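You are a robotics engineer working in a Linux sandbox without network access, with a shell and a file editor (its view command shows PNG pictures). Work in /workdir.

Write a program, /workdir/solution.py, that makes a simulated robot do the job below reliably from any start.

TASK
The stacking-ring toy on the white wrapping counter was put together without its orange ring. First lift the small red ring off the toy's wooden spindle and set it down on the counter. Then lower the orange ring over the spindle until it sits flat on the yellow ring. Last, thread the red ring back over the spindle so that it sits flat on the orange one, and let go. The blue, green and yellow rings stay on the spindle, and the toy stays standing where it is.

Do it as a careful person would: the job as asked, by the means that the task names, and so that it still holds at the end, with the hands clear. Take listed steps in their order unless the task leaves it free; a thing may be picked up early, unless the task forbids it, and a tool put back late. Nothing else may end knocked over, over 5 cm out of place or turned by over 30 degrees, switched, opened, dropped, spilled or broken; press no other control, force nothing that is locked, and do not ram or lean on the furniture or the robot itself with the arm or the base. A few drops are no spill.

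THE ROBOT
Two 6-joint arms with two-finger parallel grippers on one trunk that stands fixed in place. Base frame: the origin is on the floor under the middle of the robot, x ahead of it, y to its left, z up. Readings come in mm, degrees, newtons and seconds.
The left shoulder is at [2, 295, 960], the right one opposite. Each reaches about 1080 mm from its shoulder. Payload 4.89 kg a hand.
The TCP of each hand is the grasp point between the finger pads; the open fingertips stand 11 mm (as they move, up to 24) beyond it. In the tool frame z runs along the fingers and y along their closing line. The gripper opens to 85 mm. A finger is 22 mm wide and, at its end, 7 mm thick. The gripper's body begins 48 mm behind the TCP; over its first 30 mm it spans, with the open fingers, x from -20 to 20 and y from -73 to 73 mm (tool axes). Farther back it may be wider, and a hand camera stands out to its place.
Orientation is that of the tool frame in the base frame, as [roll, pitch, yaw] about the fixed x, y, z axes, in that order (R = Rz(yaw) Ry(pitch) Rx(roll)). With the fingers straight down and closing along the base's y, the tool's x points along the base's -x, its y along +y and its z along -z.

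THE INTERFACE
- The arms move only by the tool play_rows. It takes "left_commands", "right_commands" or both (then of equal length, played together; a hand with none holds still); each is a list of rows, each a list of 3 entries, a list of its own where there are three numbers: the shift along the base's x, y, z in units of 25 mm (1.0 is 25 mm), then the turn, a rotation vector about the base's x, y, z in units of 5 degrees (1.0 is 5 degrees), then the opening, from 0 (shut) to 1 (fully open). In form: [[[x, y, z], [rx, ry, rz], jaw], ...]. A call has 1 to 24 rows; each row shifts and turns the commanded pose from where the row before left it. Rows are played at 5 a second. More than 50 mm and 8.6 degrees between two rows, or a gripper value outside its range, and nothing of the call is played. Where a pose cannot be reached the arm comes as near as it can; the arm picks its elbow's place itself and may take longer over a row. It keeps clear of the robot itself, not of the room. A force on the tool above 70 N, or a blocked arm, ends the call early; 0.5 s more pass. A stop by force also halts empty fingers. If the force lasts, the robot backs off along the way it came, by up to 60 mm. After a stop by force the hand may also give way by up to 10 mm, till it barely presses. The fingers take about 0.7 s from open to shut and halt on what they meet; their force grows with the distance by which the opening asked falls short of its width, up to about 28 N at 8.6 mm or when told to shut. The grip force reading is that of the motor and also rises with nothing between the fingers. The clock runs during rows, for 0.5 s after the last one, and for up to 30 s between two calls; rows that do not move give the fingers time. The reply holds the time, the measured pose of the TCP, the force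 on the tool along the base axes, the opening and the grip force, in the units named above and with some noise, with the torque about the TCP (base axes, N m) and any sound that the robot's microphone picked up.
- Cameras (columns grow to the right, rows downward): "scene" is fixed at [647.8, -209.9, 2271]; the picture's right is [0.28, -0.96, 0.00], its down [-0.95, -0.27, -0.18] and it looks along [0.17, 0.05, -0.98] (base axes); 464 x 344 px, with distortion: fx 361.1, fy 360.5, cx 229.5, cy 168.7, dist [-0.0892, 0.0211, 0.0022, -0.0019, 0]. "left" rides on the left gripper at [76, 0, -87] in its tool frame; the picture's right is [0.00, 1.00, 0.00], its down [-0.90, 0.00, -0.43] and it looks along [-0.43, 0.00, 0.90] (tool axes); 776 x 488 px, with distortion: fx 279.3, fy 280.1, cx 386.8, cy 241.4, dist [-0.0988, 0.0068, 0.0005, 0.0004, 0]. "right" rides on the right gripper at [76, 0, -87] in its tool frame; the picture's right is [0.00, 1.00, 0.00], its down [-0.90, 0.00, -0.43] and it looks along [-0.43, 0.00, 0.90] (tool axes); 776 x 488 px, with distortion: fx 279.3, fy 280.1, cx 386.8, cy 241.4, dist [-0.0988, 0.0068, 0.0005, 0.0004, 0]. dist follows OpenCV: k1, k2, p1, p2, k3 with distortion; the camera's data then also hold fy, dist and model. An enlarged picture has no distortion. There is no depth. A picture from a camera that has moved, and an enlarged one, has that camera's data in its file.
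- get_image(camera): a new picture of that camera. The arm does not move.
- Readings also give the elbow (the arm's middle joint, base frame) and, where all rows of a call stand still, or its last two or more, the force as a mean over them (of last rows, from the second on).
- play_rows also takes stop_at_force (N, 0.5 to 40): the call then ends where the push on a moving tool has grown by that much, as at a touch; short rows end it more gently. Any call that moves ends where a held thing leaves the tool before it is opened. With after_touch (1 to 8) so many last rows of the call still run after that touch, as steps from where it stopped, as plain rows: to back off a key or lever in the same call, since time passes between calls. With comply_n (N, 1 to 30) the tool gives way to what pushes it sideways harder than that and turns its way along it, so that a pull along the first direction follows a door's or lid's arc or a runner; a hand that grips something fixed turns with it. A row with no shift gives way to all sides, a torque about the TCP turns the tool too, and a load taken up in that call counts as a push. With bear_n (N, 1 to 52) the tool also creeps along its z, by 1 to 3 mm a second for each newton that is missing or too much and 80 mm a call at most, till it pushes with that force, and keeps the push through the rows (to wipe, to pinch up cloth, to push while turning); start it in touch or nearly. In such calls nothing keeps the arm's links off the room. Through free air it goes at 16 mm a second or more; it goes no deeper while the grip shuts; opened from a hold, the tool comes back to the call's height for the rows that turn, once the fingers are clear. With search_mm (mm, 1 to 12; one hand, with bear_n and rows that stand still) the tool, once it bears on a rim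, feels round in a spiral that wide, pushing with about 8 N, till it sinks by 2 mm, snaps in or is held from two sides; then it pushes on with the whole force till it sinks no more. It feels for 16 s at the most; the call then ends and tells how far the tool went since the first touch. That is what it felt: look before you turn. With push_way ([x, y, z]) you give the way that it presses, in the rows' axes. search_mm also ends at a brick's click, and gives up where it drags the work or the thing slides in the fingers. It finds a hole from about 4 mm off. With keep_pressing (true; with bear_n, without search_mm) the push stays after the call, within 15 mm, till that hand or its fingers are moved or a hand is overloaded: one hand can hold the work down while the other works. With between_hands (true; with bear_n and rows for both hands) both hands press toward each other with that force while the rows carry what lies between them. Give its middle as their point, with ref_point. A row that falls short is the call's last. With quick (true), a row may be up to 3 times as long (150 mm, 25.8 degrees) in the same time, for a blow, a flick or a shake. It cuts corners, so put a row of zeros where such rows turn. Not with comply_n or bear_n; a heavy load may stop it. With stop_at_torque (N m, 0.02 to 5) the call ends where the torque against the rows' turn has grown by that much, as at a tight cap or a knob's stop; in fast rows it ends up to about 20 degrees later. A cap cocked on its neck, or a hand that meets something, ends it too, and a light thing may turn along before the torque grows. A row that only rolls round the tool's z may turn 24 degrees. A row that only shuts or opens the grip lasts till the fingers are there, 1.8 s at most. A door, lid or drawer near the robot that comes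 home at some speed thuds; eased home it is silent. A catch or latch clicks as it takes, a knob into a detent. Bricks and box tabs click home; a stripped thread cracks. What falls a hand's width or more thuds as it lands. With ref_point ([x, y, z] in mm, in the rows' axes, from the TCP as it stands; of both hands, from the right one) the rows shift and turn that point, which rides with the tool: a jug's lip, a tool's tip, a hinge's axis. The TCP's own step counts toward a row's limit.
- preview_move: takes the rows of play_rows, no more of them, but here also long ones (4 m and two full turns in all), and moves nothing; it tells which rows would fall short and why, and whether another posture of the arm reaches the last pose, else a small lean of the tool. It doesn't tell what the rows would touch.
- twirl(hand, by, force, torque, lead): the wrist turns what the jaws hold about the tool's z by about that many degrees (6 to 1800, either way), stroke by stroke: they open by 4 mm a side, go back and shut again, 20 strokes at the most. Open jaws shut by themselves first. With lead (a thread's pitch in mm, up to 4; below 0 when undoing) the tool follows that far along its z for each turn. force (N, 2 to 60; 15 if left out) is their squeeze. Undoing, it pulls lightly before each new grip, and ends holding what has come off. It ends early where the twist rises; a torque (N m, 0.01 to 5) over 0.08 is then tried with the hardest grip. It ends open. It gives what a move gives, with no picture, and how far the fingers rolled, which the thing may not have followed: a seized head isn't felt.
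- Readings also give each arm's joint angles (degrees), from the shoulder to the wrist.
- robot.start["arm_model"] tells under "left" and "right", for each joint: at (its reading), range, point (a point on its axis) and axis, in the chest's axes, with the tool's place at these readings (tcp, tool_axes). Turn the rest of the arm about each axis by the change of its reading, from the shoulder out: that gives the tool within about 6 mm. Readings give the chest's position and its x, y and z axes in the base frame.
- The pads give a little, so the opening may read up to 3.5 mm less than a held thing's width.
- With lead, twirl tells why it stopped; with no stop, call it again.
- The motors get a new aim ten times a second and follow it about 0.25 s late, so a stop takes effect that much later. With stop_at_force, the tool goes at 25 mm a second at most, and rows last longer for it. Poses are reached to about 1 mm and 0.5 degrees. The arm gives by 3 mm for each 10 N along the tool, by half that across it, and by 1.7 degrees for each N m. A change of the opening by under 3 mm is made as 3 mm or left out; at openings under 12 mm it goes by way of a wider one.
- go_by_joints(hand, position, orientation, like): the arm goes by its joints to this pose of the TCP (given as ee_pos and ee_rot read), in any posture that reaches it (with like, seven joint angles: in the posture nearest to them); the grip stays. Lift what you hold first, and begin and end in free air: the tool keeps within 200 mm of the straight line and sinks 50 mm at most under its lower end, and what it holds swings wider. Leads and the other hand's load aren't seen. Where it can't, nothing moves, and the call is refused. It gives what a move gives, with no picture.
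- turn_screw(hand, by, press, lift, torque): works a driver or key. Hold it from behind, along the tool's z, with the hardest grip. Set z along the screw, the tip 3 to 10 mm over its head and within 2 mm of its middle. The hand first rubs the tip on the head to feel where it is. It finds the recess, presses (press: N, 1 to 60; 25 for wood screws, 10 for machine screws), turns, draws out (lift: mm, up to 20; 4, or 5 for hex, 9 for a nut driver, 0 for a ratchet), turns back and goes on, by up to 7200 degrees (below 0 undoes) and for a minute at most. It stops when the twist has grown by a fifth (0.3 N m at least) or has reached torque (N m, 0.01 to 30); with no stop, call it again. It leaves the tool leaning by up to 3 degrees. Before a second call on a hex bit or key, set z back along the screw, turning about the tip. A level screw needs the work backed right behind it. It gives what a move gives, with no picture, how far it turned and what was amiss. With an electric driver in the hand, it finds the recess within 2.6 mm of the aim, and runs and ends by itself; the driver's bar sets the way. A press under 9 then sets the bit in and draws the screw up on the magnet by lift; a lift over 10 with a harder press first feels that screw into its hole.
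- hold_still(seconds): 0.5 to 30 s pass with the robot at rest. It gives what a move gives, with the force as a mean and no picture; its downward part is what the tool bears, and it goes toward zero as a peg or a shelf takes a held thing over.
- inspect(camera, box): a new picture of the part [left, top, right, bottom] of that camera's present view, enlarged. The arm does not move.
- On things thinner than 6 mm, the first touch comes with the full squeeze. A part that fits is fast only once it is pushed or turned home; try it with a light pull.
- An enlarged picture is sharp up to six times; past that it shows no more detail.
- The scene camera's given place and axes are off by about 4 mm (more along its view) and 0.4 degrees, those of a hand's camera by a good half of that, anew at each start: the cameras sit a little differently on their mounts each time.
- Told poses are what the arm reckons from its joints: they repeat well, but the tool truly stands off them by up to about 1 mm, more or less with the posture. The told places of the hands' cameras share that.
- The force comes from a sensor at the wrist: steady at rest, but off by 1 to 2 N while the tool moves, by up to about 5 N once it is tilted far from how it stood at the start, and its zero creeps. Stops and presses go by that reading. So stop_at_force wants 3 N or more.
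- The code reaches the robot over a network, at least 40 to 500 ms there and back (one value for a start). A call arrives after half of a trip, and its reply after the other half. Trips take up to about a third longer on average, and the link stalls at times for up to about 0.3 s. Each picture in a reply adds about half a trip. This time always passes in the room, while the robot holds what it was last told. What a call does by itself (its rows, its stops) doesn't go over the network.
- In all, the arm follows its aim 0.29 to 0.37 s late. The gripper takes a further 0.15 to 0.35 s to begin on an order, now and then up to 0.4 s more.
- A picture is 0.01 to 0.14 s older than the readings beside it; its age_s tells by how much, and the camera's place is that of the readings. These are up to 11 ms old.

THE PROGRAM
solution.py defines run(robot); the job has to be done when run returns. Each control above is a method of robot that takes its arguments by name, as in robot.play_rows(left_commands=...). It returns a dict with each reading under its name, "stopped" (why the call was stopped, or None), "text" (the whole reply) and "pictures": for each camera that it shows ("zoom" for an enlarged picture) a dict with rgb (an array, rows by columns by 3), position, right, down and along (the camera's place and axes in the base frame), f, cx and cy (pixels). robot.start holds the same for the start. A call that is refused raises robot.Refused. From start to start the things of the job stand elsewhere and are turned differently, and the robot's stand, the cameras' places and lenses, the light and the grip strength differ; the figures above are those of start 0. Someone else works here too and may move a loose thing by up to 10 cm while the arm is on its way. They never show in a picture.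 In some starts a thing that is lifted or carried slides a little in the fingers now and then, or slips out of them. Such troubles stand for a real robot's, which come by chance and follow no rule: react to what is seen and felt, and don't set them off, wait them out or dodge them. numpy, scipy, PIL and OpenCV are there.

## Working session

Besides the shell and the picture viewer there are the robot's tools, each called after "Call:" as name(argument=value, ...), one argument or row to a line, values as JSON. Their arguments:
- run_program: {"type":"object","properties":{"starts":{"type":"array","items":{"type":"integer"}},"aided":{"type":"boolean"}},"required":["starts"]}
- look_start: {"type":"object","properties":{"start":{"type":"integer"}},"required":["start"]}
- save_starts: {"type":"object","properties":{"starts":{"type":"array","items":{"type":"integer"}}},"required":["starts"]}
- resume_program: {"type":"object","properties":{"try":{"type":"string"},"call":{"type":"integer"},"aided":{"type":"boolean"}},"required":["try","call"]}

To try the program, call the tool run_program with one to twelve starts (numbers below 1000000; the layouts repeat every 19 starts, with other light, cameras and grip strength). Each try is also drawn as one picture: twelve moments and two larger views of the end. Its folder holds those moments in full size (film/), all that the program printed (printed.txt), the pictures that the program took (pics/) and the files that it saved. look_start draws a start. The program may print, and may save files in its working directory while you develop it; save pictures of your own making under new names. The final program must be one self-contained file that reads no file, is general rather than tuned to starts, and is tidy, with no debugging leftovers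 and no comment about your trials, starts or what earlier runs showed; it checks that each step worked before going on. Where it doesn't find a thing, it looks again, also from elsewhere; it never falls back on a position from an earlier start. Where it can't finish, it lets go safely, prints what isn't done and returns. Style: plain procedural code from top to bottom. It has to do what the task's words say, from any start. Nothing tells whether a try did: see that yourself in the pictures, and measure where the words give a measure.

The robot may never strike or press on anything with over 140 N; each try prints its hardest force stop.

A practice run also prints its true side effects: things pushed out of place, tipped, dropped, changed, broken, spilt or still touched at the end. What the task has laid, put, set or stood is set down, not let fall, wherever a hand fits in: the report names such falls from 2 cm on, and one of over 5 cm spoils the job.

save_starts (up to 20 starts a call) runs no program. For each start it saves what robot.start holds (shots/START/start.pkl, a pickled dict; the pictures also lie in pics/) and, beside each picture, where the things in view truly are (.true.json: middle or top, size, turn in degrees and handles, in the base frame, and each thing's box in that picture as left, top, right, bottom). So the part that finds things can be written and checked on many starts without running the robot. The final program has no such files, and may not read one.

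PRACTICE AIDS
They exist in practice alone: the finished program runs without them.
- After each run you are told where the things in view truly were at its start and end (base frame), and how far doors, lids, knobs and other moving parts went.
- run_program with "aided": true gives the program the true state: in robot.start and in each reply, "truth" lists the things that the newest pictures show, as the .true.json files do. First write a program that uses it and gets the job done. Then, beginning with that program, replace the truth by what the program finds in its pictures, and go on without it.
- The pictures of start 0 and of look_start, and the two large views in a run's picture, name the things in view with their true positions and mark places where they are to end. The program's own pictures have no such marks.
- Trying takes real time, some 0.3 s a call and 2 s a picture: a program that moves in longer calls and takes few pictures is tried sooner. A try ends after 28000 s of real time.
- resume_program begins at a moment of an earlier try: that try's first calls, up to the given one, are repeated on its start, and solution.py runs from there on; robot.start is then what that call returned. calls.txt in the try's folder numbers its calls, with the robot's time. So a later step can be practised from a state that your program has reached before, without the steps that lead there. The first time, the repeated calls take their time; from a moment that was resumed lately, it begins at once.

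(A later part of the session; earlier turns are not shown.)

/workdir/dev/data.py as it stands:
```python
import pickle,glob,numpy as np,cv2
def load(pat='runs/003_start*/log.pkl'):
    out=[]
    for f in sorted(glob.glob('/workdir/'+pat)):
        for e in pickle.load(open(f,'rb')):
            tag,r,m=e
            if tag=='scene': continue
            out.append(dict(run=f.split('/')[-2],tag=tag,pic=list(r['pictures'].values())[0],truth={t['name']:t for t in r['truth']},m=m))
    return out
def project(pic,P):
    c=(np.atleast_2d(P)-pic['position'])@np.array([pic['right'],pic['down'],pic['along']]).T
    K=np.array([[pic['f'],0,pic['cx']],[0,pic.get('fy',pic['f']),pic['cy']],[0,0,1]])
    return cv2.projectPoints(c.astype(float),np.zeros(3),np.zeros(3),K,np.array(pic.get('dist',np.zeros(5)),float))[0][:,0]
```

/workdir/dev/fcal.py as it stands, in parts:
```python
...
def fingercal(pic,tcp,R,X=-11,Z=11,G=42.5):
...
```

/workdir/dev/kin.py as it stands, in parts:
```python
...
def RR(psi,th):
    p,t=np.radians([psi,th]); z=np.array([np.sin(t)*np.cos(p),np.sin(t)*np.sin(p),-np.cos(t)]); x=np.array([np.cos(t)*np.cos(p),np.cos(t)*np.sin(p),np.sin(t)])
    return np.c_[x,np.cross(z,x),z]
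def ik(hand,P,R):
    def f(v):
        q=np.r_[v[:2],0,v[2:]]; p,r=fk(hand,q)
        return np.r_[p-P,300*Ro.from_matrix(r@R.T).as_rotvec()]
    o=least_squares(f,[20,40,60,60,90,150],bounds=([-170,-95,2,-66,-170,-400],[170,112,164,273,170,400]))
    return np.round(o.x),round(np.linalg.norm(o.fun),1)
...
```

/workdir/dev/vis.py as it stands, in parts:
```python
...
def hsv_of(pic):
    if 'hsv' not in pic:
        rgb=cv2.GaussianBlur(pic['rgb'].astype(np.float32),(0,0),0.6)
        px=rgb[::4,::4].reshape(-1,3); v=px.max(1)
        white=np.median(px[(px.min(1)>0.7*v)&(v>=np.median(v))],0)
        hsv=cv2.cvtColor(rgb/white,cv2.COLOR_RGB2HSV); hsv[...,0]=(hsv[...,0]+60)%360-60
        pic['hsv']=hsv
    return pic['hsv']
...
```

View /workdir/m1.png

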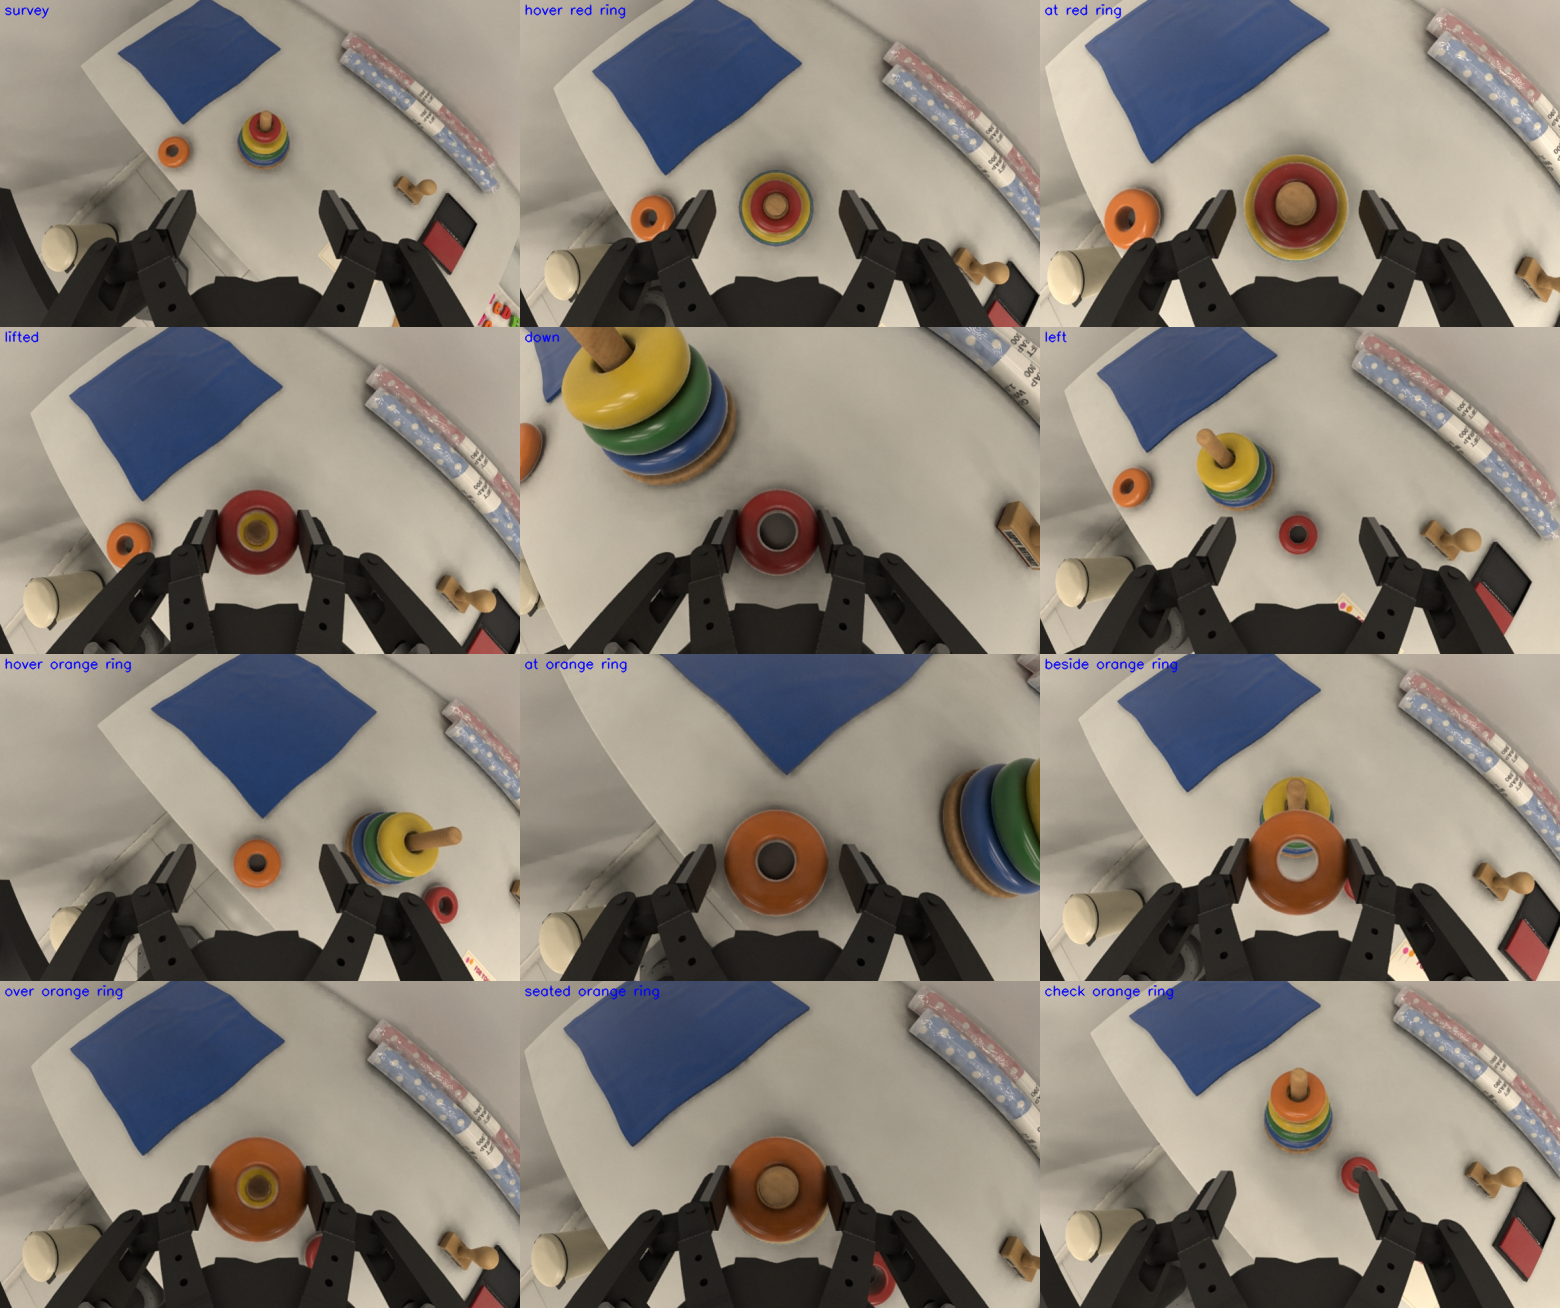

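```bash
cd /workdir/dev && python -c "
from data import *; from vis import *
import pickle
D=load()
tiles=[]
for run in ('003_start2','003_start4','003_start10'):
  row=[];row2=[]
  for tag in ('survey','hover red ring','left','left orange ring','check orange ring','hover orange ring'):
    d=[x for x in D if x['run']==run and x['tag']==tag][0]
    T=np.array(d['truth']['stacking rings']['centre']) if 'stacking rings' in d['truth'] else T; T[2]=1020
    u,v=project(d['pic'],T)[0].astype(int)
    im=np.pad(d['pic']['rgb'],((60,60),(60,60),(0,0)))[v+10:v+110,u+10:u+110]
    h,s,val=cv2.split(hsv_of(d['pic'])); m=((h>26)&(h<38)&(s>.3)&(s<.56)&(val>.3)).astype(np.uint8)*255
    mm=np.pad(m,60)[v+10:v+110,u+10:u+110]
    row.append(cv2.resize(im,(250,250),interpolation=cv2.INTER_CUBIC)); row2.append(cv2.resize(np.dstack([mm]*3),(250,250),interpolation=cv2.INTER_NEAREST))
  tiles+= [np.hstack(row),np.hstack(row2)]
cv2.imwrite('../m1.png',np.vstack(tiles[:4]+tiles[4:5])[...,::-1])
for i in range(19):
    s=pickle.load(open(f'../shots/{i}/start.pkl','rb')); print(i,np.round(s['left_ee_pos']),np.round(s['left_ee_rot']),np.round(s['right_ee_pos']),np.round(s['right_ee_rot']))
print(s['arm_model']['right']['point'][:2],s['chest position'])
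"
```

```text
0 [ 365.  132. 1281.] [ 180.    0. -180.] [ 530. -182. 1178.] [-180.    0.  180.]
1 [ 516.  221. 1206.] [-180.    0.  180.] [ 517. -216. 1203.] [ 180.    0. -180.]
2 [ 370.  118. 1278.] [-180.    0.  180.] [ 437. -182. 1255.] [180.   0. 180.]
3 [ 352.  166. 1285.] [-180.    0. -180.] [ 443. -168. 1257.] [ 180.    0. -180.]
4 [ 441.  176. 1216.] [-180.    0. -180.] [ 430. -199. 1252.] [180.   0. 180.]
5 [ 379.   84. 1249.] [-180.    0.  180.] [ 505. -243. 1204.] [-180.    0. -180.]
6 [ 504.  246. 1210.] [-180.    0.  180.] [ 529. -184. 1180.] [-180.    0.  180.]
7 [ 448.  158. 1236.] [-180.    0. -180.] [ 430. -201. 1257.] [180.   0. 180.]
8 [ 510.  233. 1225.] [180.   0. 180.] [ 518. -213. 1195.] [-180.    0. -180.]
9 [ 370.  115. 1265.] [180.   0. 180.] [ 432. -195. 1250.] [ 180.    0. -180.]
10 [ 370.  114. 1273.] [-180.    0.  180.] [ 537. -343. 1230.] [ 180.    0. -180.]
11 [ 448.  155. 1241.] [-180.    0.  180.] [ 512. -228. 1180.] [-180.    0. -180.]
12 [ 427.  206. 1248.] [-180.    0. -180.] [ 447. -160. 1230.] [-180.    0.  180.]
13 [ 370.  117. 1266.] [-180.    0. -180.] [ 416. -226. 1278.] [-180.    0.  180.]
14 [ 530.  183. 1180.] [180.   0. 180.] [ 362. -140. 1261.] [180.   0. 180.]
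15 [ 501.  251. 1228.] [-180.    0.  180.] [ 420. -221. 1283.] [-180.    0.  180.]
16 [ 504.  245. 1195.] [180.   0. 180.] [ 457. -129. 1204.] [ 180.    0. -180.]
17 [ 358.  150. 1281.] [ 180.    0. -180.] [ 405. -246. 1282.] [-180.    0.  180.]
18 [ 452.  144. 1192.] [-180.    0. -180.] [ 509. -235. 1190.] [180.  -0. 180.]
[[60.0, -420.0, 0.0], [44.7, -282.9, 0.0]] [-0.1, -0.1, 960.2]
```

View /workdir/m1.png

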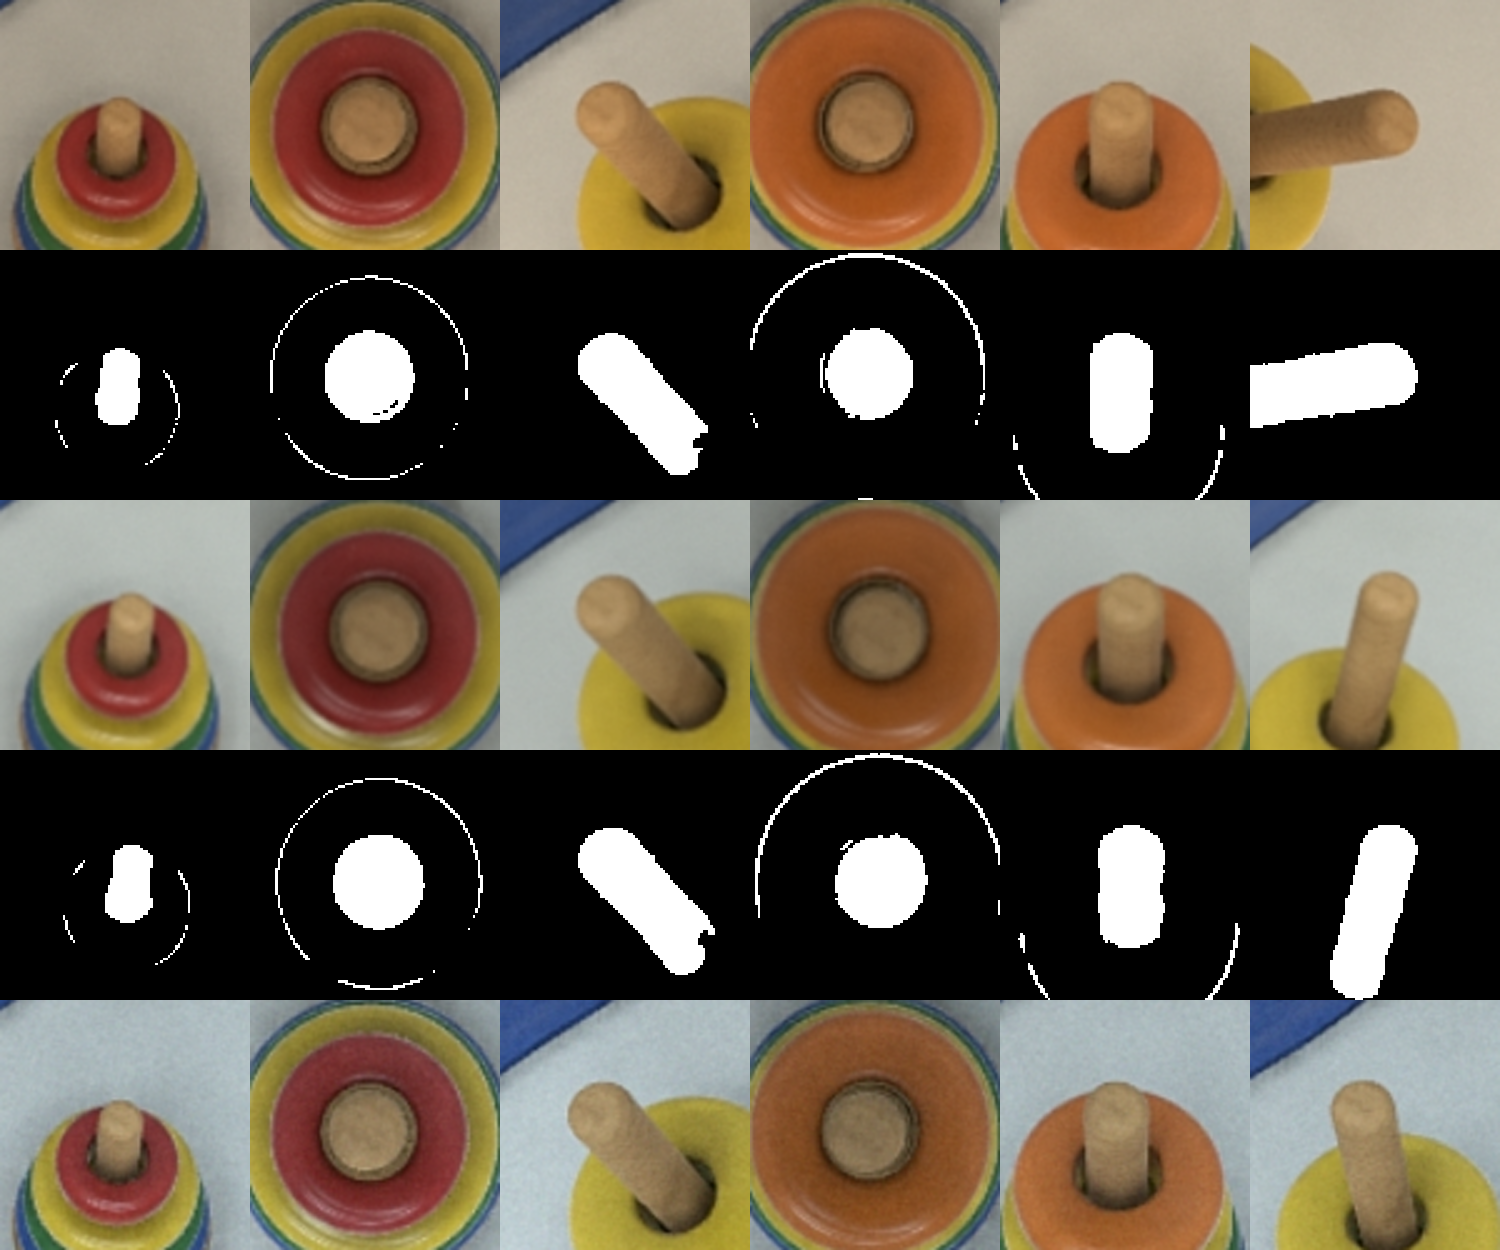

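```bash
cd /workdir/dev && cat > p1.py <<'EOF'
import cv2
import numpy as np
from scipy.ndimage import gaussian_filter1d, map_coordinates
from scipy.optimize import least_squares
from scipy.spatial.transform import Rotation

UP = np.array([0., 0., 1.])
THICK = 21.6
RADIUS = {"yellow": 40.8, "orange": 34.0, "red": 27.6}
HOLE = {"yellow": 14., "orange": 14.0, "red": 14.6}
SPINDLE_RADIUS = 9.3
PAINT = {"red": (-14, 11, .36, 1), "orange": (12, 29, .54, 1), "yellow": (39, 58, .42, 1), "wood": (26, 38, .30, .56)}
BIAS=0.5

def unit(v):
    return v / np.linalg.norm(v, axis=-1, keepdims=True)

def prepare(picture, shift):
    rgb = cv2.GaussianBlur(picture["rgb"].astype(np.float32), (0, 0), 0.6)
    sample = rgb[::4, ::4].reshape(-1, 3)
    value = sample.max(1)
    white = np.median(sample[(sample.min(1) > 0.7 * value) & (value >= np.median(value))], 0)
    hsv = cv2.cvtColor(rgb / white, cv2.COLOR_RGB2HSV)
    hsv[..., 0] = (hsv[..., 0] + 60) % 360 - 60
    f = picture["f"]
    return {"hsv": hsv, "grey": picture["rgb"].mean(2), "eye": np.array(picture["position"]) + shift, "f": f,
            "axes": np.array([picture["right"], picture["down"], picture["along"]]),
            "lens": np.array([[f, 0, picture["cx"]], [0, picture.get("fy", f), picture["cy"]], [0, 0, 1]]),
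            "dist": np.array(picture.get("dist", np.zeros(5)), float)}

def to_pixels(view, points):
    local = (np.atleast_2d(points) - view["eye"]) @ view["axes"].T
    return cv2.projectPoints(local, np.zeros(3), np.zeros(3), view["lens"], view["dist"])[0][:, 0]

def to_rays(view, pixels):
    flat = cv2.undistortPointsIter(np.asarray(pixels, float).reshape(-1, 1, 2), view["lens"], view["dist"],
                                   None, None, (3, 30, 1e-6))[:, 0]
    return unit(np.c_[flat, np.ones(len(flat))] @ view["axes"])

def outlines(view, paint):
    hue, saturation, value = cv2.split(view["hsv"])
    low, high, least, most = PAINT[paint]
    mask = (hue > low) & (hue < high) & (saturation > least) & (saturation <= most) & (value > .15)
    mask = cv2.morphologyEx(mask.astype(np.uint8), cv2.MORPH_OPEN, np.ones((3, 3), np.uint8))
    contours = cv2.findContours(mask, cv2.RETR_LIST, cv2.CHAIN_APPROX_NONE)[0]
    return [to_rays(view, c) for c in contours if len(c) > 20]

def rays_near(view, paint, point, reach):
    rays = np.vstack(outlines(view, paint) + [np.zeros((0, 3))])
    return rays[np.linalg.norm(np.cross(rays, point - view["eye"]), axis=1) < reach]

def axis_of(lean):
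    angle = np.linalg.norm(lean)
    return np.r_[lean * np.sinc(angle / np.pi), np.cos(angle)]

def circle(axis, count):
    first = unit(np.cross(axis, [.8, .6, .01]))
    angles = np.linspace(0, 2 * np.pi, count, endpoint=False)[:, None]
    return np.cos(angles) * first + np.sin(angles) * np.cross(axis, first)

def ring_miss(view, rays, colour, centre, axis):
    wall = (RADIUS[colour] - HOLE[colour]) / 2
    squash = np.eye(3) + (2 * wall / THICK - 1) * np.outer(axis, axis)
    core = (RADIUS[colour] - wall) * circle(axis, 72) + squash @ (centre - view["eye"])
    gaps = (core ** 2).sum(1) - (unit(rays @ squash) @ core.T) ** 2
    miss = np.sqrt(np.maximum(gaps.min(1), 0)) - wall
    return miss * view["f"] / np.linalg.norm(centre - view["eye"]) + BIAS
EOF
cat > t1.py <<'EOF'
import p1; from p1 import *
from data import load; from fcal import fingercal
import pickle
D=load()
cal={}
for d in D:
    d['R']=Rotation.from_euler('xyz',d['m']['right_ee_rot'],degrees=True).as_matrix()
    if d['run'] not in cal: cal[d['run']]=fingercal(d['pic'],np.array(d['m']['right_ee_pos']),d['R'])[0]
    d['view']=prepare(d['pic'],d['R']@cal[d['run']]); del d['pic']['rgb']
Z={911:910.8,988:988.2,967:966.7,1010:1009.7}
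np.set_printoptions(suppress=True)
for c in('red','orange','yellow'):
    obs=[]
    for d in D:
        t=d['truth'].get(c+' ring')
        if not t or t['tilt']>1 or d['tag'].split()[0] not in('hover','near','survey','left','check','at'): continue
        C=np.array(t['centre'],float); C[2]=Z.get(round(C[2]),C[2])
        v=C-d['view']['eye']
        if np.hypot(*v[:2])>-v[2]*.8: continue
        r=rays_near(d['view'],c,C,RADIUS[c]+6)
        if len(r)>100: obs.append((d,C,r[::4]))
    obs=obs[::2]
    runs=sorted({d['run'] for d,_,_ in obs})
    def f(x):
        p1.RADIUS[c],p1.HOLE[c],p1.BIAS=x[:3]
        return np.concatenate([ring_miss(d['view'],r,c,C+np.r_[x[3+2*runs.index(d['run']):][:2],0],UP) for d,C,r in obs])
    o=least_squares(f,np.r_[RADIUS[c],HOLE[c],.5,np.zeros(2*len(runs))],loss='cauchy',f_scale=.7,max_nfev=12)
    print(c,len(obs),o.x[:3].round(2),'med',np.median(abs(o.fun)).round(2),o.x[3:].round(1))
EOF
time python t1.py
```

```text
red 82 [28.47 14.69  0.62] med 0.58 [-0.3  0.7 -0.2  0.3  0.1  0.3 -0.5 -0.5 -0.7  0.3 -0.8  1.5  0.   0.6
  0.4 -0.4  0.3  0.8 -0.3 -0.1  0.3  0.4  0.4  0.8]
orange 72 [34.21 14.52  0.78] med 0.82 [-0.4  0.7 -0.4  0.2 -0.2 -0.1 -0.4 -0.3 -0.4  0.4 -1.2  1.1 -0.5  0.7
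  0.2 -0.5  0.   0.3 -0.5 -0.1  0.1  0.3 -0.2  0.7]
yellow 74 [40.68 12.26  0.1 ] med 0.81 [-0.6  0.8 -0.9  0.6 -0.4 -0.1 -0.5 -0.3 -1.1  0.9 -1.   1.3 -0.8  0.8
 -0.1 -0.5  0.1  0.5 -0.9  0.2 -0.   0.2 -0.3  0.9]
real	0m16.157s
user	0m17.186s
sys	0m3.151s
```

```bash
cd /workdir/dev && cat >> p1.py <<'EOF'

RADIUS.update(red=28.3,orange=34.1,yellow=41.1); HOLE.update(red=14.6,orange=14.4,yellow=13.); BIAS=.6
LEANS = [np.zeros(2)] + [tilt * np.array([np.cos(a), np.sin(a)]) for tilt, count in ((.6, 4), (1.4, 6))
                         for a in np.linspace(0, 2 * np.pi, count, endpoint=False)]

def fit_ring(views, colour, guess, leans=LEANS, stiff=1., slack=20):
    seen = [(view, rays_near(view, colour, guess, RADIUS[colour] + slack)) for view in views]
    seen = [(view, rays) for view, rays in seen if len(rays) > 30]
    if not seen:
        return None
    def misses(pose, most=90):
        return [ring_miss(view, rays[::1 + len(rays) // most], colour, pose[:3], axis_of(pose[3:])) for view, rays in seen]
    def solve(start, scale, most):
        return least_squares(lambda pose: np.concatenate(misses(pose, most) + [stiff * pose[3:]]), start, loss="cauchy",
                             f_scale=scale, x_scale=[1, 1, 1, .03, .03], max_nfev=15)
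    best = min((solve(np.r_[guess, lean], 2., 60) for lean in leans), key=lambda fit: fit.cost)
    pose = solve(best.x, .8, 300).x
    m = misses(pose, 10000)
    girth = [2 * np.pi * RADIUS[colour] * view["f"] / np.linalg.norm(pose[:3] - view["eye"]) for view, _ in seen]
    axis = axis_of(pose[3:])
    return dict(centre=pose[:3], axis=axis * np.sign(axis[2]), support=[(abs(x) < 1.5).sum() / g for x, g in zip(m, girth)],
                spill=[(x > 2.5).mean() for x in m], inl=[(abs(x)<1.5).mean() for x in m])

def rough(view, colour):
    for rays in outlines(view, colour):
        mid = unit(rays.mean(0))
        side = circle(mid, 4)[:2]
        (u, v), r = cv2.minEnclosingCircle((1000 * (rays @ side.T) / (rays @ mid)[:, None]).astype(np.float32))
        yield view["eye"] + unit(1000 * mid + u * side[0] + v * side[1]) * RADIUS[colour] * np.hypot(1000, r) / r
EOF
cat > ld.py <<'EOF'
from p1 import *
from data import load; from fcal import fingercal
def loadv(pat='runs/003_start*/log.pkl'):
    D=load(pat); cal={}
    for d in D:
        d['R']=Rotation.from_euler('xyz',d['m']['right_ee_rot'],degrees=True).as_matrix()
        if d['run'] not in cal: cal[d['run']]=fingercal(d['pic'],np.array(d['m']['right_ee_pos']),d['R'])[0]
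        d['view']=prepare(d['pic'],d['R']@cal[d['run']])
    return D
np.set_printoptions(suppress=True,linewidth=200)
EOF
cat > t2.py <<'EOF'
from ld import *
import time
D=loadv()
rng=np.random.default_rng(0)
def G(run,tag):
    x=[d for d in D if d['run']==run and d['tag']==tag]; return x[0] if x else None
for c,tags in (('red',('survey','hover orange ring')),('orange',('survey','left')),('yellow',('left','hover orange ring')),('orange',('check orange ring','hover red ring2')),('red',('left','check orange ring')),('red',('check red ring',)),('red',('near red ring',)),('orange',('near orange ring',)),('red',('shut red ring',)),('orange',('up orange ring',)),('orange',('over orange ring',))):
    E=[];t0=time.time()
    for run in sorted({d['run'] for d in D}):
        ds=[G(run,t) for t in tags if G(run,t)]
        T=[d['truth'].get(c+' ring') for d in ds]
        if not ds or not all(T): continue
        if np.linalg.norm(np.array(T[0]['centre'])-T[-1]['centre'])>2: ds=ds[:1]
        C=np.array(T[0]['centre'],float)
        r=fit_ring([d['view'] for d in ds],c,C+rng.normal(0,4,3))
        if r: E.append(np.r_[r['centre']-C,np.degrees(np.arccos(r['axis'][2]))-T[0]['tilt'],min(r['support']),max(r['spill']),min(r['inl'])])
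    E=np.array(E); print(c,tags,len(E),round((time.time()-t0)/len(E),2),'s\n  med',np.median(E,0).round(2),'\n  min',E.min(0).round(2),'\n  max',E.max(0).round(2))
EOF
time python t2.py
```

```text
bash:  1953 Killed                     python t2.py

real	1m14.385s
user	0m5.759s
sys	0m32.927s
```

```bash
cd /workdir/dev && free -m | head -2 && cat > ld.py <<'EOF'
from p1 import *
from data import load; from fcal import fingercal
class Lazy(dict):
    def __missing__(s,k): return prepare(s['pic'],s['shift'])
def loadv(pat='runs/003_start*/log.pkl'):
    D=[Lazy(d) for d in load(pat)]; cal={}
    for d in D:
        d['R']=Rotation.from_euler('xyz',d['m']['right_ee_rot'],degrees=True).as_matrix()
        if d['run'] not in cal: cal[d['run']]=fingercal(d['pic'],np.array(d['m']['right_ee_pos']),d['R'])[0]
        d['shift']=d['R']@cal[d['run']]
    return D
np.set_printoptions(suppress=True,linewidth=200)
EOF
time OMP_NUM_THREADS=1 python t2.py
```

```text
               total        used        free      shared  buff/cache   available
Mem:            3984         235        3851          13          44        3749
red ('survey', 'hover orange ring') 12 0.14 s
  med [ 1.65  2.28 -5.08  7.88  1.04  0.    0.87] 
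  min [-0.04 -0.46 -7.37  6.76  0.9   0.    0.76] 
  max [3.5  4.22 1.33 9.76 1.05 0.   0.88]
orange ('survey', 'left') 12 0.23 s
  med [-1.47  1.68 -0.65  6.77  1.1   0.    0.75] 
  min [-2.49  0.54 -7.17  1.82  0.25  0.    0.39] 
  max [ 0.35  2.95  1.34 16.44  1.32  0.03  1.  ]
yellow ('left', 'hover orange ring') 12 0.23 s
  med [-0.74  0.72 -0.72  1.8   0.86  0.09  0.73] 
  min [-1.23 -0.38 -1.59  0.98  0.62  0.    0.59] 
  max [0.32 1.56 0.16 2.74 0.9  0.09 0.75]
orange ('check orange ring', 'hover red ring2') 12 0.13 s
  med [-0.94  0.9  -0.16  2.07  0.87  0.1   0.64] 
  min [ -89.29   -1.   -206.5     0.91    0.37    0.      0.49] 
  max [ 2.7  11.9   0.59 67.24  1.18  0.22  1.  ]
red ('left', 'check orange ring') 12 0.26 s
  med [-0.17  0.8   1.06 15.52  0.92  0.03  0.83] 
  min [-2.43 -0.64 -3.96 -2.24  0.63  0.    0.81] 
  max [ 0.9   2.32  3.74 18.33  1.33  0.05  0.94]
red ('check red ring',) 12 0.13 s
  med [-1.05  0.09  1.67  1.71  0.97  0.11  0.71] 
  min [ -2.79 -15.29 -54.74  -1.01   0.74   0.     0.7 ] 
  max [ 1.25  1.88  3.3  41.59  0.99  0.12  1.  ]
red ('near red ring',) 12 0.13 s
  med [-0.32  0.07  2.11  2.01  1.4   0.    0.95] 
  min [-0.69 -0.56  0.83  0.64  1.34  0.    0.93] 
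  max [0.26 1.1  2.96 2.45 1.43 0.   1.  ]
orange ('near orange ring',) 12 0.13 s
  med [-0.22  0.21  0.3   1.92  1.32  0.    0.81] 
  min [ -3.66 -36.32  -0.78   1.     0.39   0.     0.69] 
  max [  0.36   0.92 142.96  22.89   1.34   0.     0.89]
red ('shut red ring',) 12 0.13 s
  med [-0.08  0.36  1.49  2.    0.93  0.    0.58] 
  min [-0.65 -0.35  0.8   0.79  0.84  0.    0.47] 
  max [0.69 1.32 2.17 3.41 1.1  0.19 0.69]
orange ('up orange ring',) 12 0.13 s
  med [-0.38  0.38  0.03  1.27  1.12  0.07  0.64] 
  min [-1.51 -0.16 -0.73 -0.55  0.85  0.    0.53] 
  max [0.61 0.88 1.06 9.29 1.16 0.12 0.78]
orange ('over orange ring',) 11 0.13 s
  med [-0.44  0.09  0.26  3.75  1.17  0.05  0.68] 
  min [-1.5  -1.39 -0.83  1.75  1.11  0.    0.63] 
  max [0.21 1.02 2.46 7.09 1.33 0.08 0.97]
real	0m22.478s
user	0m21.584s
sys	0m0.915s
```

```bash
cd /workdir/dev && cat > ov.py <<'EOF'
from ld import *
def overlay(d,c,C,axis=UP,half=None,size=375):
    view=d['view']; uv=to_pixels(view,C)[0]; half=half or int(1.45*RADIUS[c]*view['f']/np.linalg.norm(C-view['eye']))+4
    g=np.linspace(-half,half,size); U,V=np.meshgrid(uv[0]+g,uv[1]+g)
    im=cv2.remap(d['pic']['rgb'],U.astype('f4'),V.astype('f4'),cv2.INTER_CUBIC)
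    m=ring_miss(view,to_rays(view,np.c_[U.ravel(),V.ravel()]),c,C,axis).reshape(size,size)
    cs=cv2.findContours((m<0).astype('u1'),cv2.RETR_LIST,cv2.CHAIN_APPROX_NONE)[0]; cv2.drawContours(im,cs,-1,(0,255,255),1)
    for r in outlines(view,c):
        for p in (to_pixels(view,view['eye']+100*r)-uv+half)*size/2/half: cv2.circle(im,tuple(p.astype(int)),1,(0,0,0),-1)
    return im
if __name__=='__main__':
    D=loadv('runs/003_start[24]/log.pkl'); rows=[]
    for run in ('003_start2','003_start4'):
      for c,tags in (('red',('left','hover orange ring','check orange ring','shut red ring')),('orange',('survey','left','near orange ring','up orange ring'))):
        row=[]
        for t in tags:
            d=[x for x in D if x['run']==run and x['tag']==t][-1]
            row.append(overlay(d,c,np.array(d['truth'][c+' ring']['centre'],float)))
        rows.append(np.hstack(row))
    cv2.imwrite('../m1.png',np.vstack(rows[:3])[...,::-1])
EOF
python ov.py
```

```text
(no output)
```

View /workdir/m1.png

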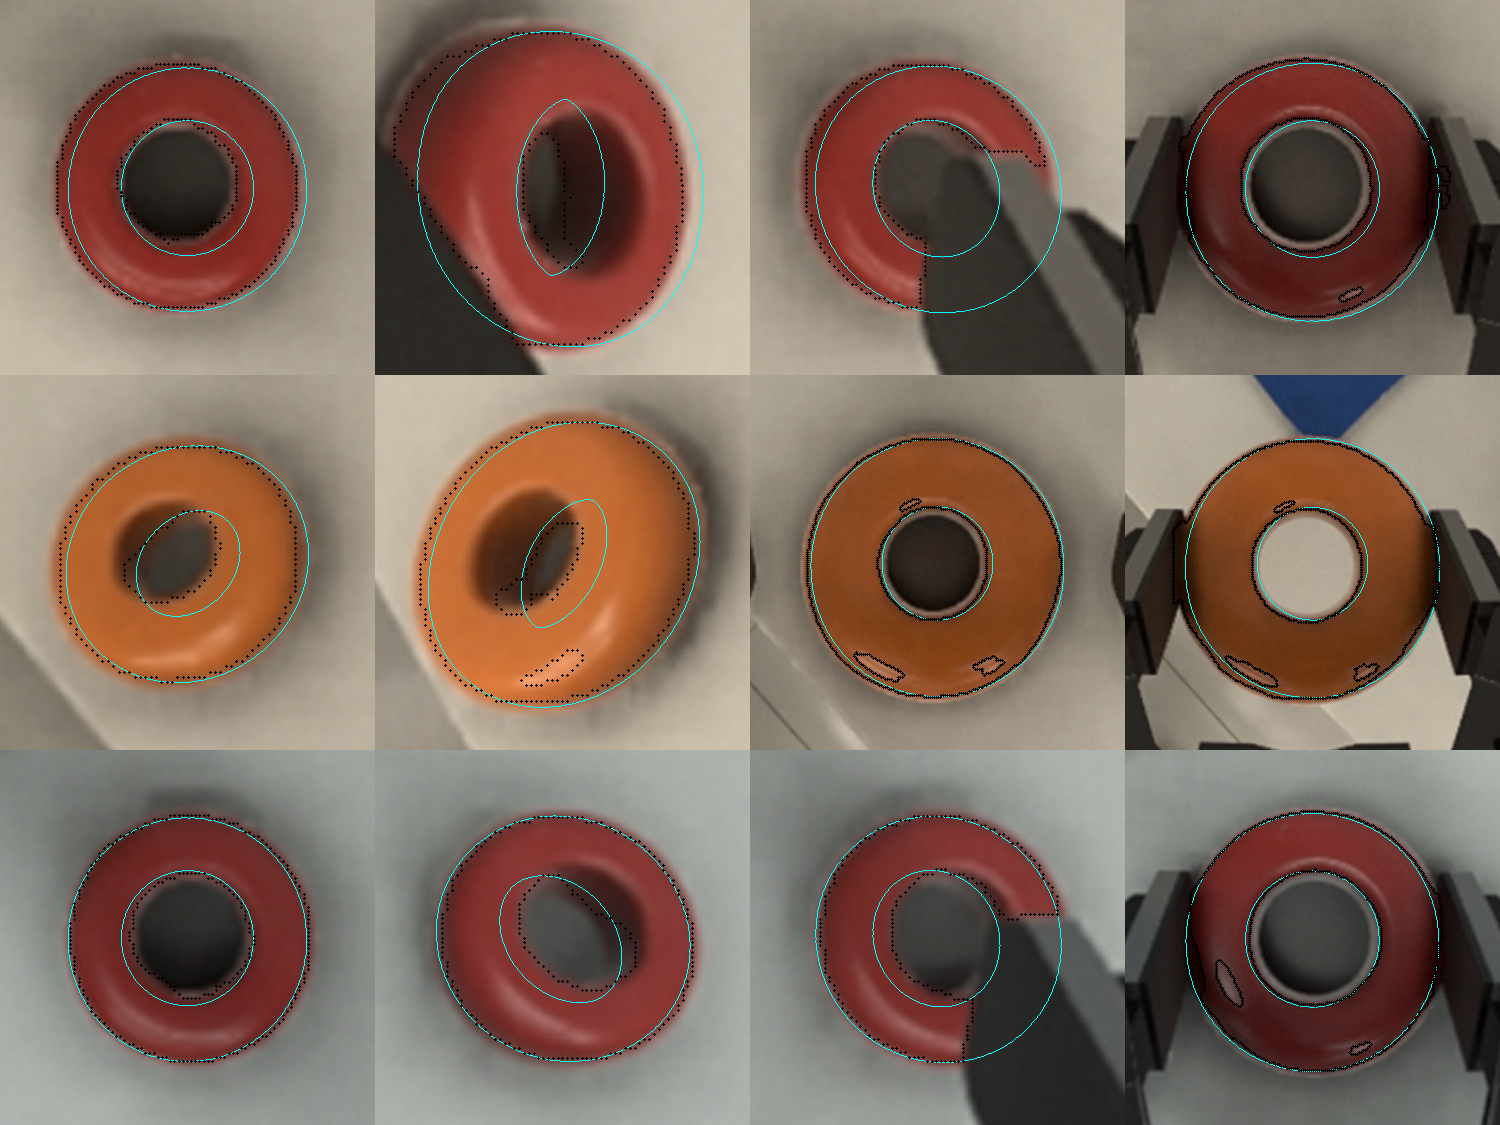

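```bash
cd /workdir/dev && sed -i 's/cv2.RETR_LIST/cv2.RETR_EXTERNAL/' p1.py && cat > t1.py <<'EOF'
import p1; from ld import *
D=loadv()
Z={911:910.8,988:988.2,967:966.7,1010:1009.7}
for c in('red','orange','yellow'):
    obs=[]
    for d in D:
        t=d['truth'].get(c+' ring')
        if not t or t['tilt']>1 or d['tag'].split()[0] not in('hover','near','survey','left','check','at'): continue
        C=np.array(t['centre'],float); C[2]=Z.get(round(C[2]),C[2])
        view=d['view']; v=C-view['eye']
        if np.hypot(*v[:2])>-v[2]*.8: continue
        r=rays_near(view,c,C,RADIUS[c]+6)
        if len(r)>100 and (abs(ring_miss(view,r,c,C,UP))<4).mean()>.8: obs.append((d,dict(eye=view['eye'],f=view['f']),C,r[::5]))
    runs=sorted({o[0]['run'] for o in obs})
    def f(x):
        p1.RADIUS[c],p1.HOLE[c],p1.BIAS,p1.THICK=x[:4]
        out=[]
        for d,view,C,r in obs:
            k=x[4+4*runs.index(d['run']):][:4]; out.append(ring_miss(view,r,c,C+np.r_[k[:2]+k[2:]*(view['eye'][2]-C[2]-130)/200,0],UP))
        return np.concatenate(out)
    o=least_squares(f,np.r_[RADIUS[c],HOLE[c],.5,21.6,np.zeros(4*len(runs))],loss='cauchy',f_scale=.7,max_nfev=12)
    print(c,len(obs),o.x[:4].round(2),'med',np.median(abs(o.fun)).round(2),'sd',o.x[4:].reshape(-1,4).std(0).round(2),o.x[4:].reshape(-1,4).mean(0).round(2))
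EOF
time OMP_NUM_THREADS=1 python t1.py
```

```text
red 162 [28.8  13.34  1.17 23.97] med 0.38 sd [0.28 0.49 0.67 0.52] [-0.09  0.26 -0.42  0.79]
orange 111 [34.32 14.77  0.91 22.48] med 0.41 sd [0.25 0.39 0.57 0.47] [-0.23  0.19 -0.9   0.6 ]
yellow 91 [40.73 10.6   0.18 25.86] med 0.36 sd [0.26 0.43 0.63 0.49] [-0.28  0.15 -0.67  0.77]
real	0m27.223s
user	0m27.062s
sys	0m0.495s
```

```bash
cd /workdir/dev && sed -i 's/^RADIUS.update.*/RADIUS.update(red=28.8,orange=34.5,yellow=41.5); HOLE.update(red=14.,orange=14.,yellow=14.); BIAS=1./' p1.py && sed -i "s/E=np.array(E); print.*/E=np.array(E); E=E[abs(E[:,:3]).max(1)<10]; print(c,tags,len(E),'\\\\n  med',np.median(E,0).round(2),'min',E.min(0).round(2),'max',E.max(0).round(2))/" t2.py && OMP_NUM_THREADS=1 python t2.py
cat > t3.py <<'EOF'
from ld import *
D=loadv('runs/006*/log.pkl')+[d for d in loadv() if d['tag'] in('survey','left','hover orange ring')][::2]
for c in ('red','orange','yellow'):
  good=[];bad=[]
  for d in D:
    view=d['view']; t=d['truth'].get(c+' ring')
    for g in rough(view,c):
        if not 800<g[2]<1100: continue
        r=fit_ring([view],c,g,slack=10)
        if not r: continue
        row=[r['support'][0],r['spill'][0],r['inl'][0],r['centre'][2]]
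        if t and np.linalg.norm(np.cross(unit(g-view['eye']),t['centre']-view['eye']))<30: good.append(row+[np.linalg.norm(r['centre']-t['centre']),np.linalg.norm(g-t['centre']),t['tilt'],np.degrees(np.arccos(r['axis'][2]))])
        else: bad.append(row+list(r['centre'][:2]-d['truth'].get('stacking rings',{'centre':[0,0]})['centre'][:2]))
  good=np.array(good); bad=np.array(bad).reshape(-1,6)
  print(c,'good',len(good),'\n',np.percentile(good,[0,5,25,50,75,95,100],axis=0).round(2)); 
  print('bad',len(bad),'\n',bad[np.argsort(-bad[:,0])][:6].round(2))
EOF
time OMP_NUM_THREADS=1 python t3.py
```

```text
red ('survey', 'hover orange ring') 12 
  med [ 1.7   3.06 -5.07  6.03  1.02  0.    0.86] min [ 0.12 -0.42 -6.85  2.74  0.88  0.    0.76] max [3.43 4.12 1.66 7.54 1.04 0.02 0.88]
orange ('survey', 'left') 12 
  med [-1.26  1.19 -0.49  4.06  0.9   0.    0.87] min [-2.32 -0.12 -5.72  0.09  0.25  0.    0.43] max [ 0.18  2.58  5.01 15.42  1.15  0.06  1.  ]
yellow ('left', 'hover orange ring') 12 
  med [-0.75  0.72 -0.77  2.03  0.85  0.11  0.73] min [-1.24 -0.38 -1.61  1.13  0.61  0.    0.59] max [0.32 1.56 0.15 2.84 0.88 0.12 0.75]
orange ('check orange ring', 'hover red ring2') 11 
  med [-0.98  1.01 -0.69  1.89  0.87  0.1   0.73] min [-3.36 -0.89 -2.1   1.44  0.84  0.    0.71] max [0.5  1.73 0.33 3.2  1.03 0.11 1.  ]
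red ('left', 'check orange ring') 12 
  med [-0.09  0.84  1.38  9.83  0.88  0.02  0.82] min [-2.28 -0.65 -3.81 -0.69  0.61  0.    0.72] max [ 0.95  2.27  2.47 11.86  0.91  0.04  1.  ]
red ('check red ring',) 11 
  med [-0.5   0.79 -0.01  3.37  0.89  0.    1.  ] min [-2.19 -0.95 -2.61 -2.29  0.8   0.    0.8 ] max [1.65 2.22 1.5  6.86 0.96 0.01 1.  ]
red ('near red ring',) 12 
  med [-0.14  0.22  0.87  9.54  0.92  0.    1.  ] min [-0.61 -0.91 -0.39  6.4   0.91  0.    1.  ] max [ 0.52  1.13  1.86 11.19  0.92  0.    1.  ]
orange ('near orange ring',) 12 
  med [-0.5   0.18 -0.21  7.67  0.92  0.    1.  ] min [-0.75 -0.86 -1.23  6.62  0.91  0.    1.  ] max [0.3  1.23 0.4  9.35 0.93 0.   1.  ]
red ('shut red ring',) 12 
  med [-0.27  0.4   0.39 12.22  0.74  0.02  0.78] min [-1.01 -0.74 -0.46  7.72  0.72  0.01  0.57] max [ 0.48  1.62  2.37 21.28  0.78  0.24  0.83]
orange ('up orange ring',) 12 
  med [-0.14  1.4   0.34 10.26  0.74  0.12  0.76] min [-1.9  -0.95 -0.79  7.65  0.33  0.    0.38] max [ 1.18  1.94  3.83 62.24  0.82  0.37  0.89]
orange ('over orange ring',) 11 
  med [ 0.27  1.07 -0.51  6.95  0.78  0.08  0.77] min [-3.49  0.37 -0.81  1.76  0.7   0.    0.66] max [ 1.19  2.05  0.71 10.23  1.08  0.13  1.  ]
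red good 63 
 [[  0.65   0.     0.72 884.24   0.62   5.84   0.     0.83]
 [  0.68   0.     0.82 905.86   1.12   6.66   0.     1.64]
 [  0.9    0.     0.85 909.02   3.24  13.     0.     3.94]
 [  0.95   0.     0.88 915.66   5.04  17.84   0.     6.51]
 [  1.01   0.     1.   983.22   7.61  21.09  90.    12.24]
 [  1.04   0.01   1.   994.67  15.87  32.71 180.    88.99]
 [  1.19   0.02   1.   996.19  32.8   41.28 180.    89.92]]
bad 39 
 [[   0.85    0.04    0.74  976.45   40.08 -316.59]
 [   0.85    0.04    0.73 1015.37   21.5  -268.5 ]
 [   0.79    0.      0.91  818.25  182.14 -549.57]
 [   0.78    0.      0.86  867.54  159.63 -498.8 ]
 [   0.75    0.04    0.71 1041.24   -7.34 -273.2 ]
 [   0.69    0.01    0.73 1038.15  -28.45 -259.  ]]
orange good 55 
 [[  0.62   0.     0.57 887.67   0.56   1.89   0.     0.39]
 [  0.71   0.     0.62 891.72   1.1    5.22   0.     1.56]
 [  0.86   0.     0.81 906.45   1.75   7.88   0.     3.21]
 [  0.9    0.     1.   909.27   3.17  12.63   0.     6.98]
 [  0.91   0.     1.   910.68   6.42  19.22   0.    10.92]
 [  0.96   0.02   1.   912.64  24.92  34.57 180.    36.72]
 [  1.15   0.03   1.   945.61  36.02  41.11 180.    86.19]]
bad 0 
 []
yellow good 63 
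 [[   0.12    0.      0.46  960.78    0.41    4.65    0.      0.29]
 [   0.54    0.      0.6   963.21    0.82    4.96    0.      0.46]
 [   0.64    0.      0.61  964.58    1.14    6.12    0.      1.06]
 [   0.86    0.      0.75  966.2     2.3     6.77    0.      2.5 ]
 [   0.87    0.      1.    967.71    4.37    7.83    0.     47.75]
 [   1.      0.1     1.    969.38    6.34   10.39    0.     56.11]
 [   1.15    0.12    1.   1302.89  352.38   14.87    0.     76.88]]
bad 0 
 []
real	0m30.307s
user	0m30.018s
sys	0m0.354s
```

```bash
cd /workdir/dev && cat > t4.py <<'EOF'
from kin import *
for z in (920,1100):
  for sw,th in ((20,40),(10,40),(10,50),(45,40),(20,25),(20,10)):
    lo,hi=700,1150
    for _ in range(7):
        m=(lo+hi)/2
        if ik('right',np.array([60+m*np.cos(.3),-420+m*np.sin(.3),z]),RR(np.degrees(.3)+sw,th))[1]<.5: lo=m
        else: hi=m
    print(z,sw,th,round(lo),ik('right',np.array([60+lo*np.cos(.3),-420+lo*np.sin(.3),z]),RR(np.degrees(.3)+sw,th))[0],end=' | ')
  print()
print(s['arm_model']['left']['range'],s['arm_model']['right']['range'],s['arm_model']['left']['point'][0])
EOF
python t4.py; grep -h -i "fall short" ../runs/00[2456]*/printed.txt | head -3 | cut -c1-600
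```

```text
920 20 40 1048 [  5.  82.   3. 121.  70. 155.] | 920 10 40 1052 [  7.  80.   9. 127.  77. 164.] | 920 10 50 1073 [  6.  83.   8. 140.  74. 166.] | 920 45 40 1013 [  2.  78.   9. 110.  56. 127.] | 920 20 25 1002 [  6.  78.   4. 104.  78. 152.] | 920 20 10 943 [  8.  73.   8.  90.  85. 151.] | 
1100 20 40 1006 [  5.  66.   9. 111.  70. 154.] | 1100 10 40 1013 [  6.  67.   8. 114.  77. 164.] | 1100 10 50 1045 [  6.  71.   6. 126.  74. 166.] | 1100 45 40 971 [  1.  68.   2.  92.  56. 126.] | 1100 20 25 950 [  6.  66.   2.  90.  77. 151.] | 1100 20 10 879 [  7.  60.   6.  76.  85. 150.] | 
[[-170.0, 170.0], [-95.0, 112.0], [0.0, 0.0], [2.0, 164.0], [-66.0, 273.0], [-170.0, 170.0], [-175.0, 175.0]] [[-170.0, 170.0], [-95.0, 112.0], [0.0, 0.0], [2.0, 164.0], [-66.0, 273.0], [-170.0, 170.0], [-175.0, 175.0]] [60.0, 420.0, 0.0]
{'stopped': None, 'text': 'right hand would fall short: row 1 (row 1: joint 3 at its end (1 is at the shoulder); short by 136.0 mm and 0.0 degrees; no clear posture reaches the last pose from here)', 'right hand would fall short': 'row 1 (row 1: joint 3 at its end (1 is at the shoulder); short by 136.0 mm and 0.0 degrees; no clear posture reaches the last pose from here)', 'truth': [{'name': 'red ring', 'centre': [910.0, 0.0, 988.0], 'size': [58.0, 55.0, 22.0], 'yaw': -90.0, 'tilt': 0, 'foot_top_z': [977.0, 999.0]}, {'name': 'wrapping counter', 'top': [1010.0, -50.0, 900.0], 'size': [1120.0, 5
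```

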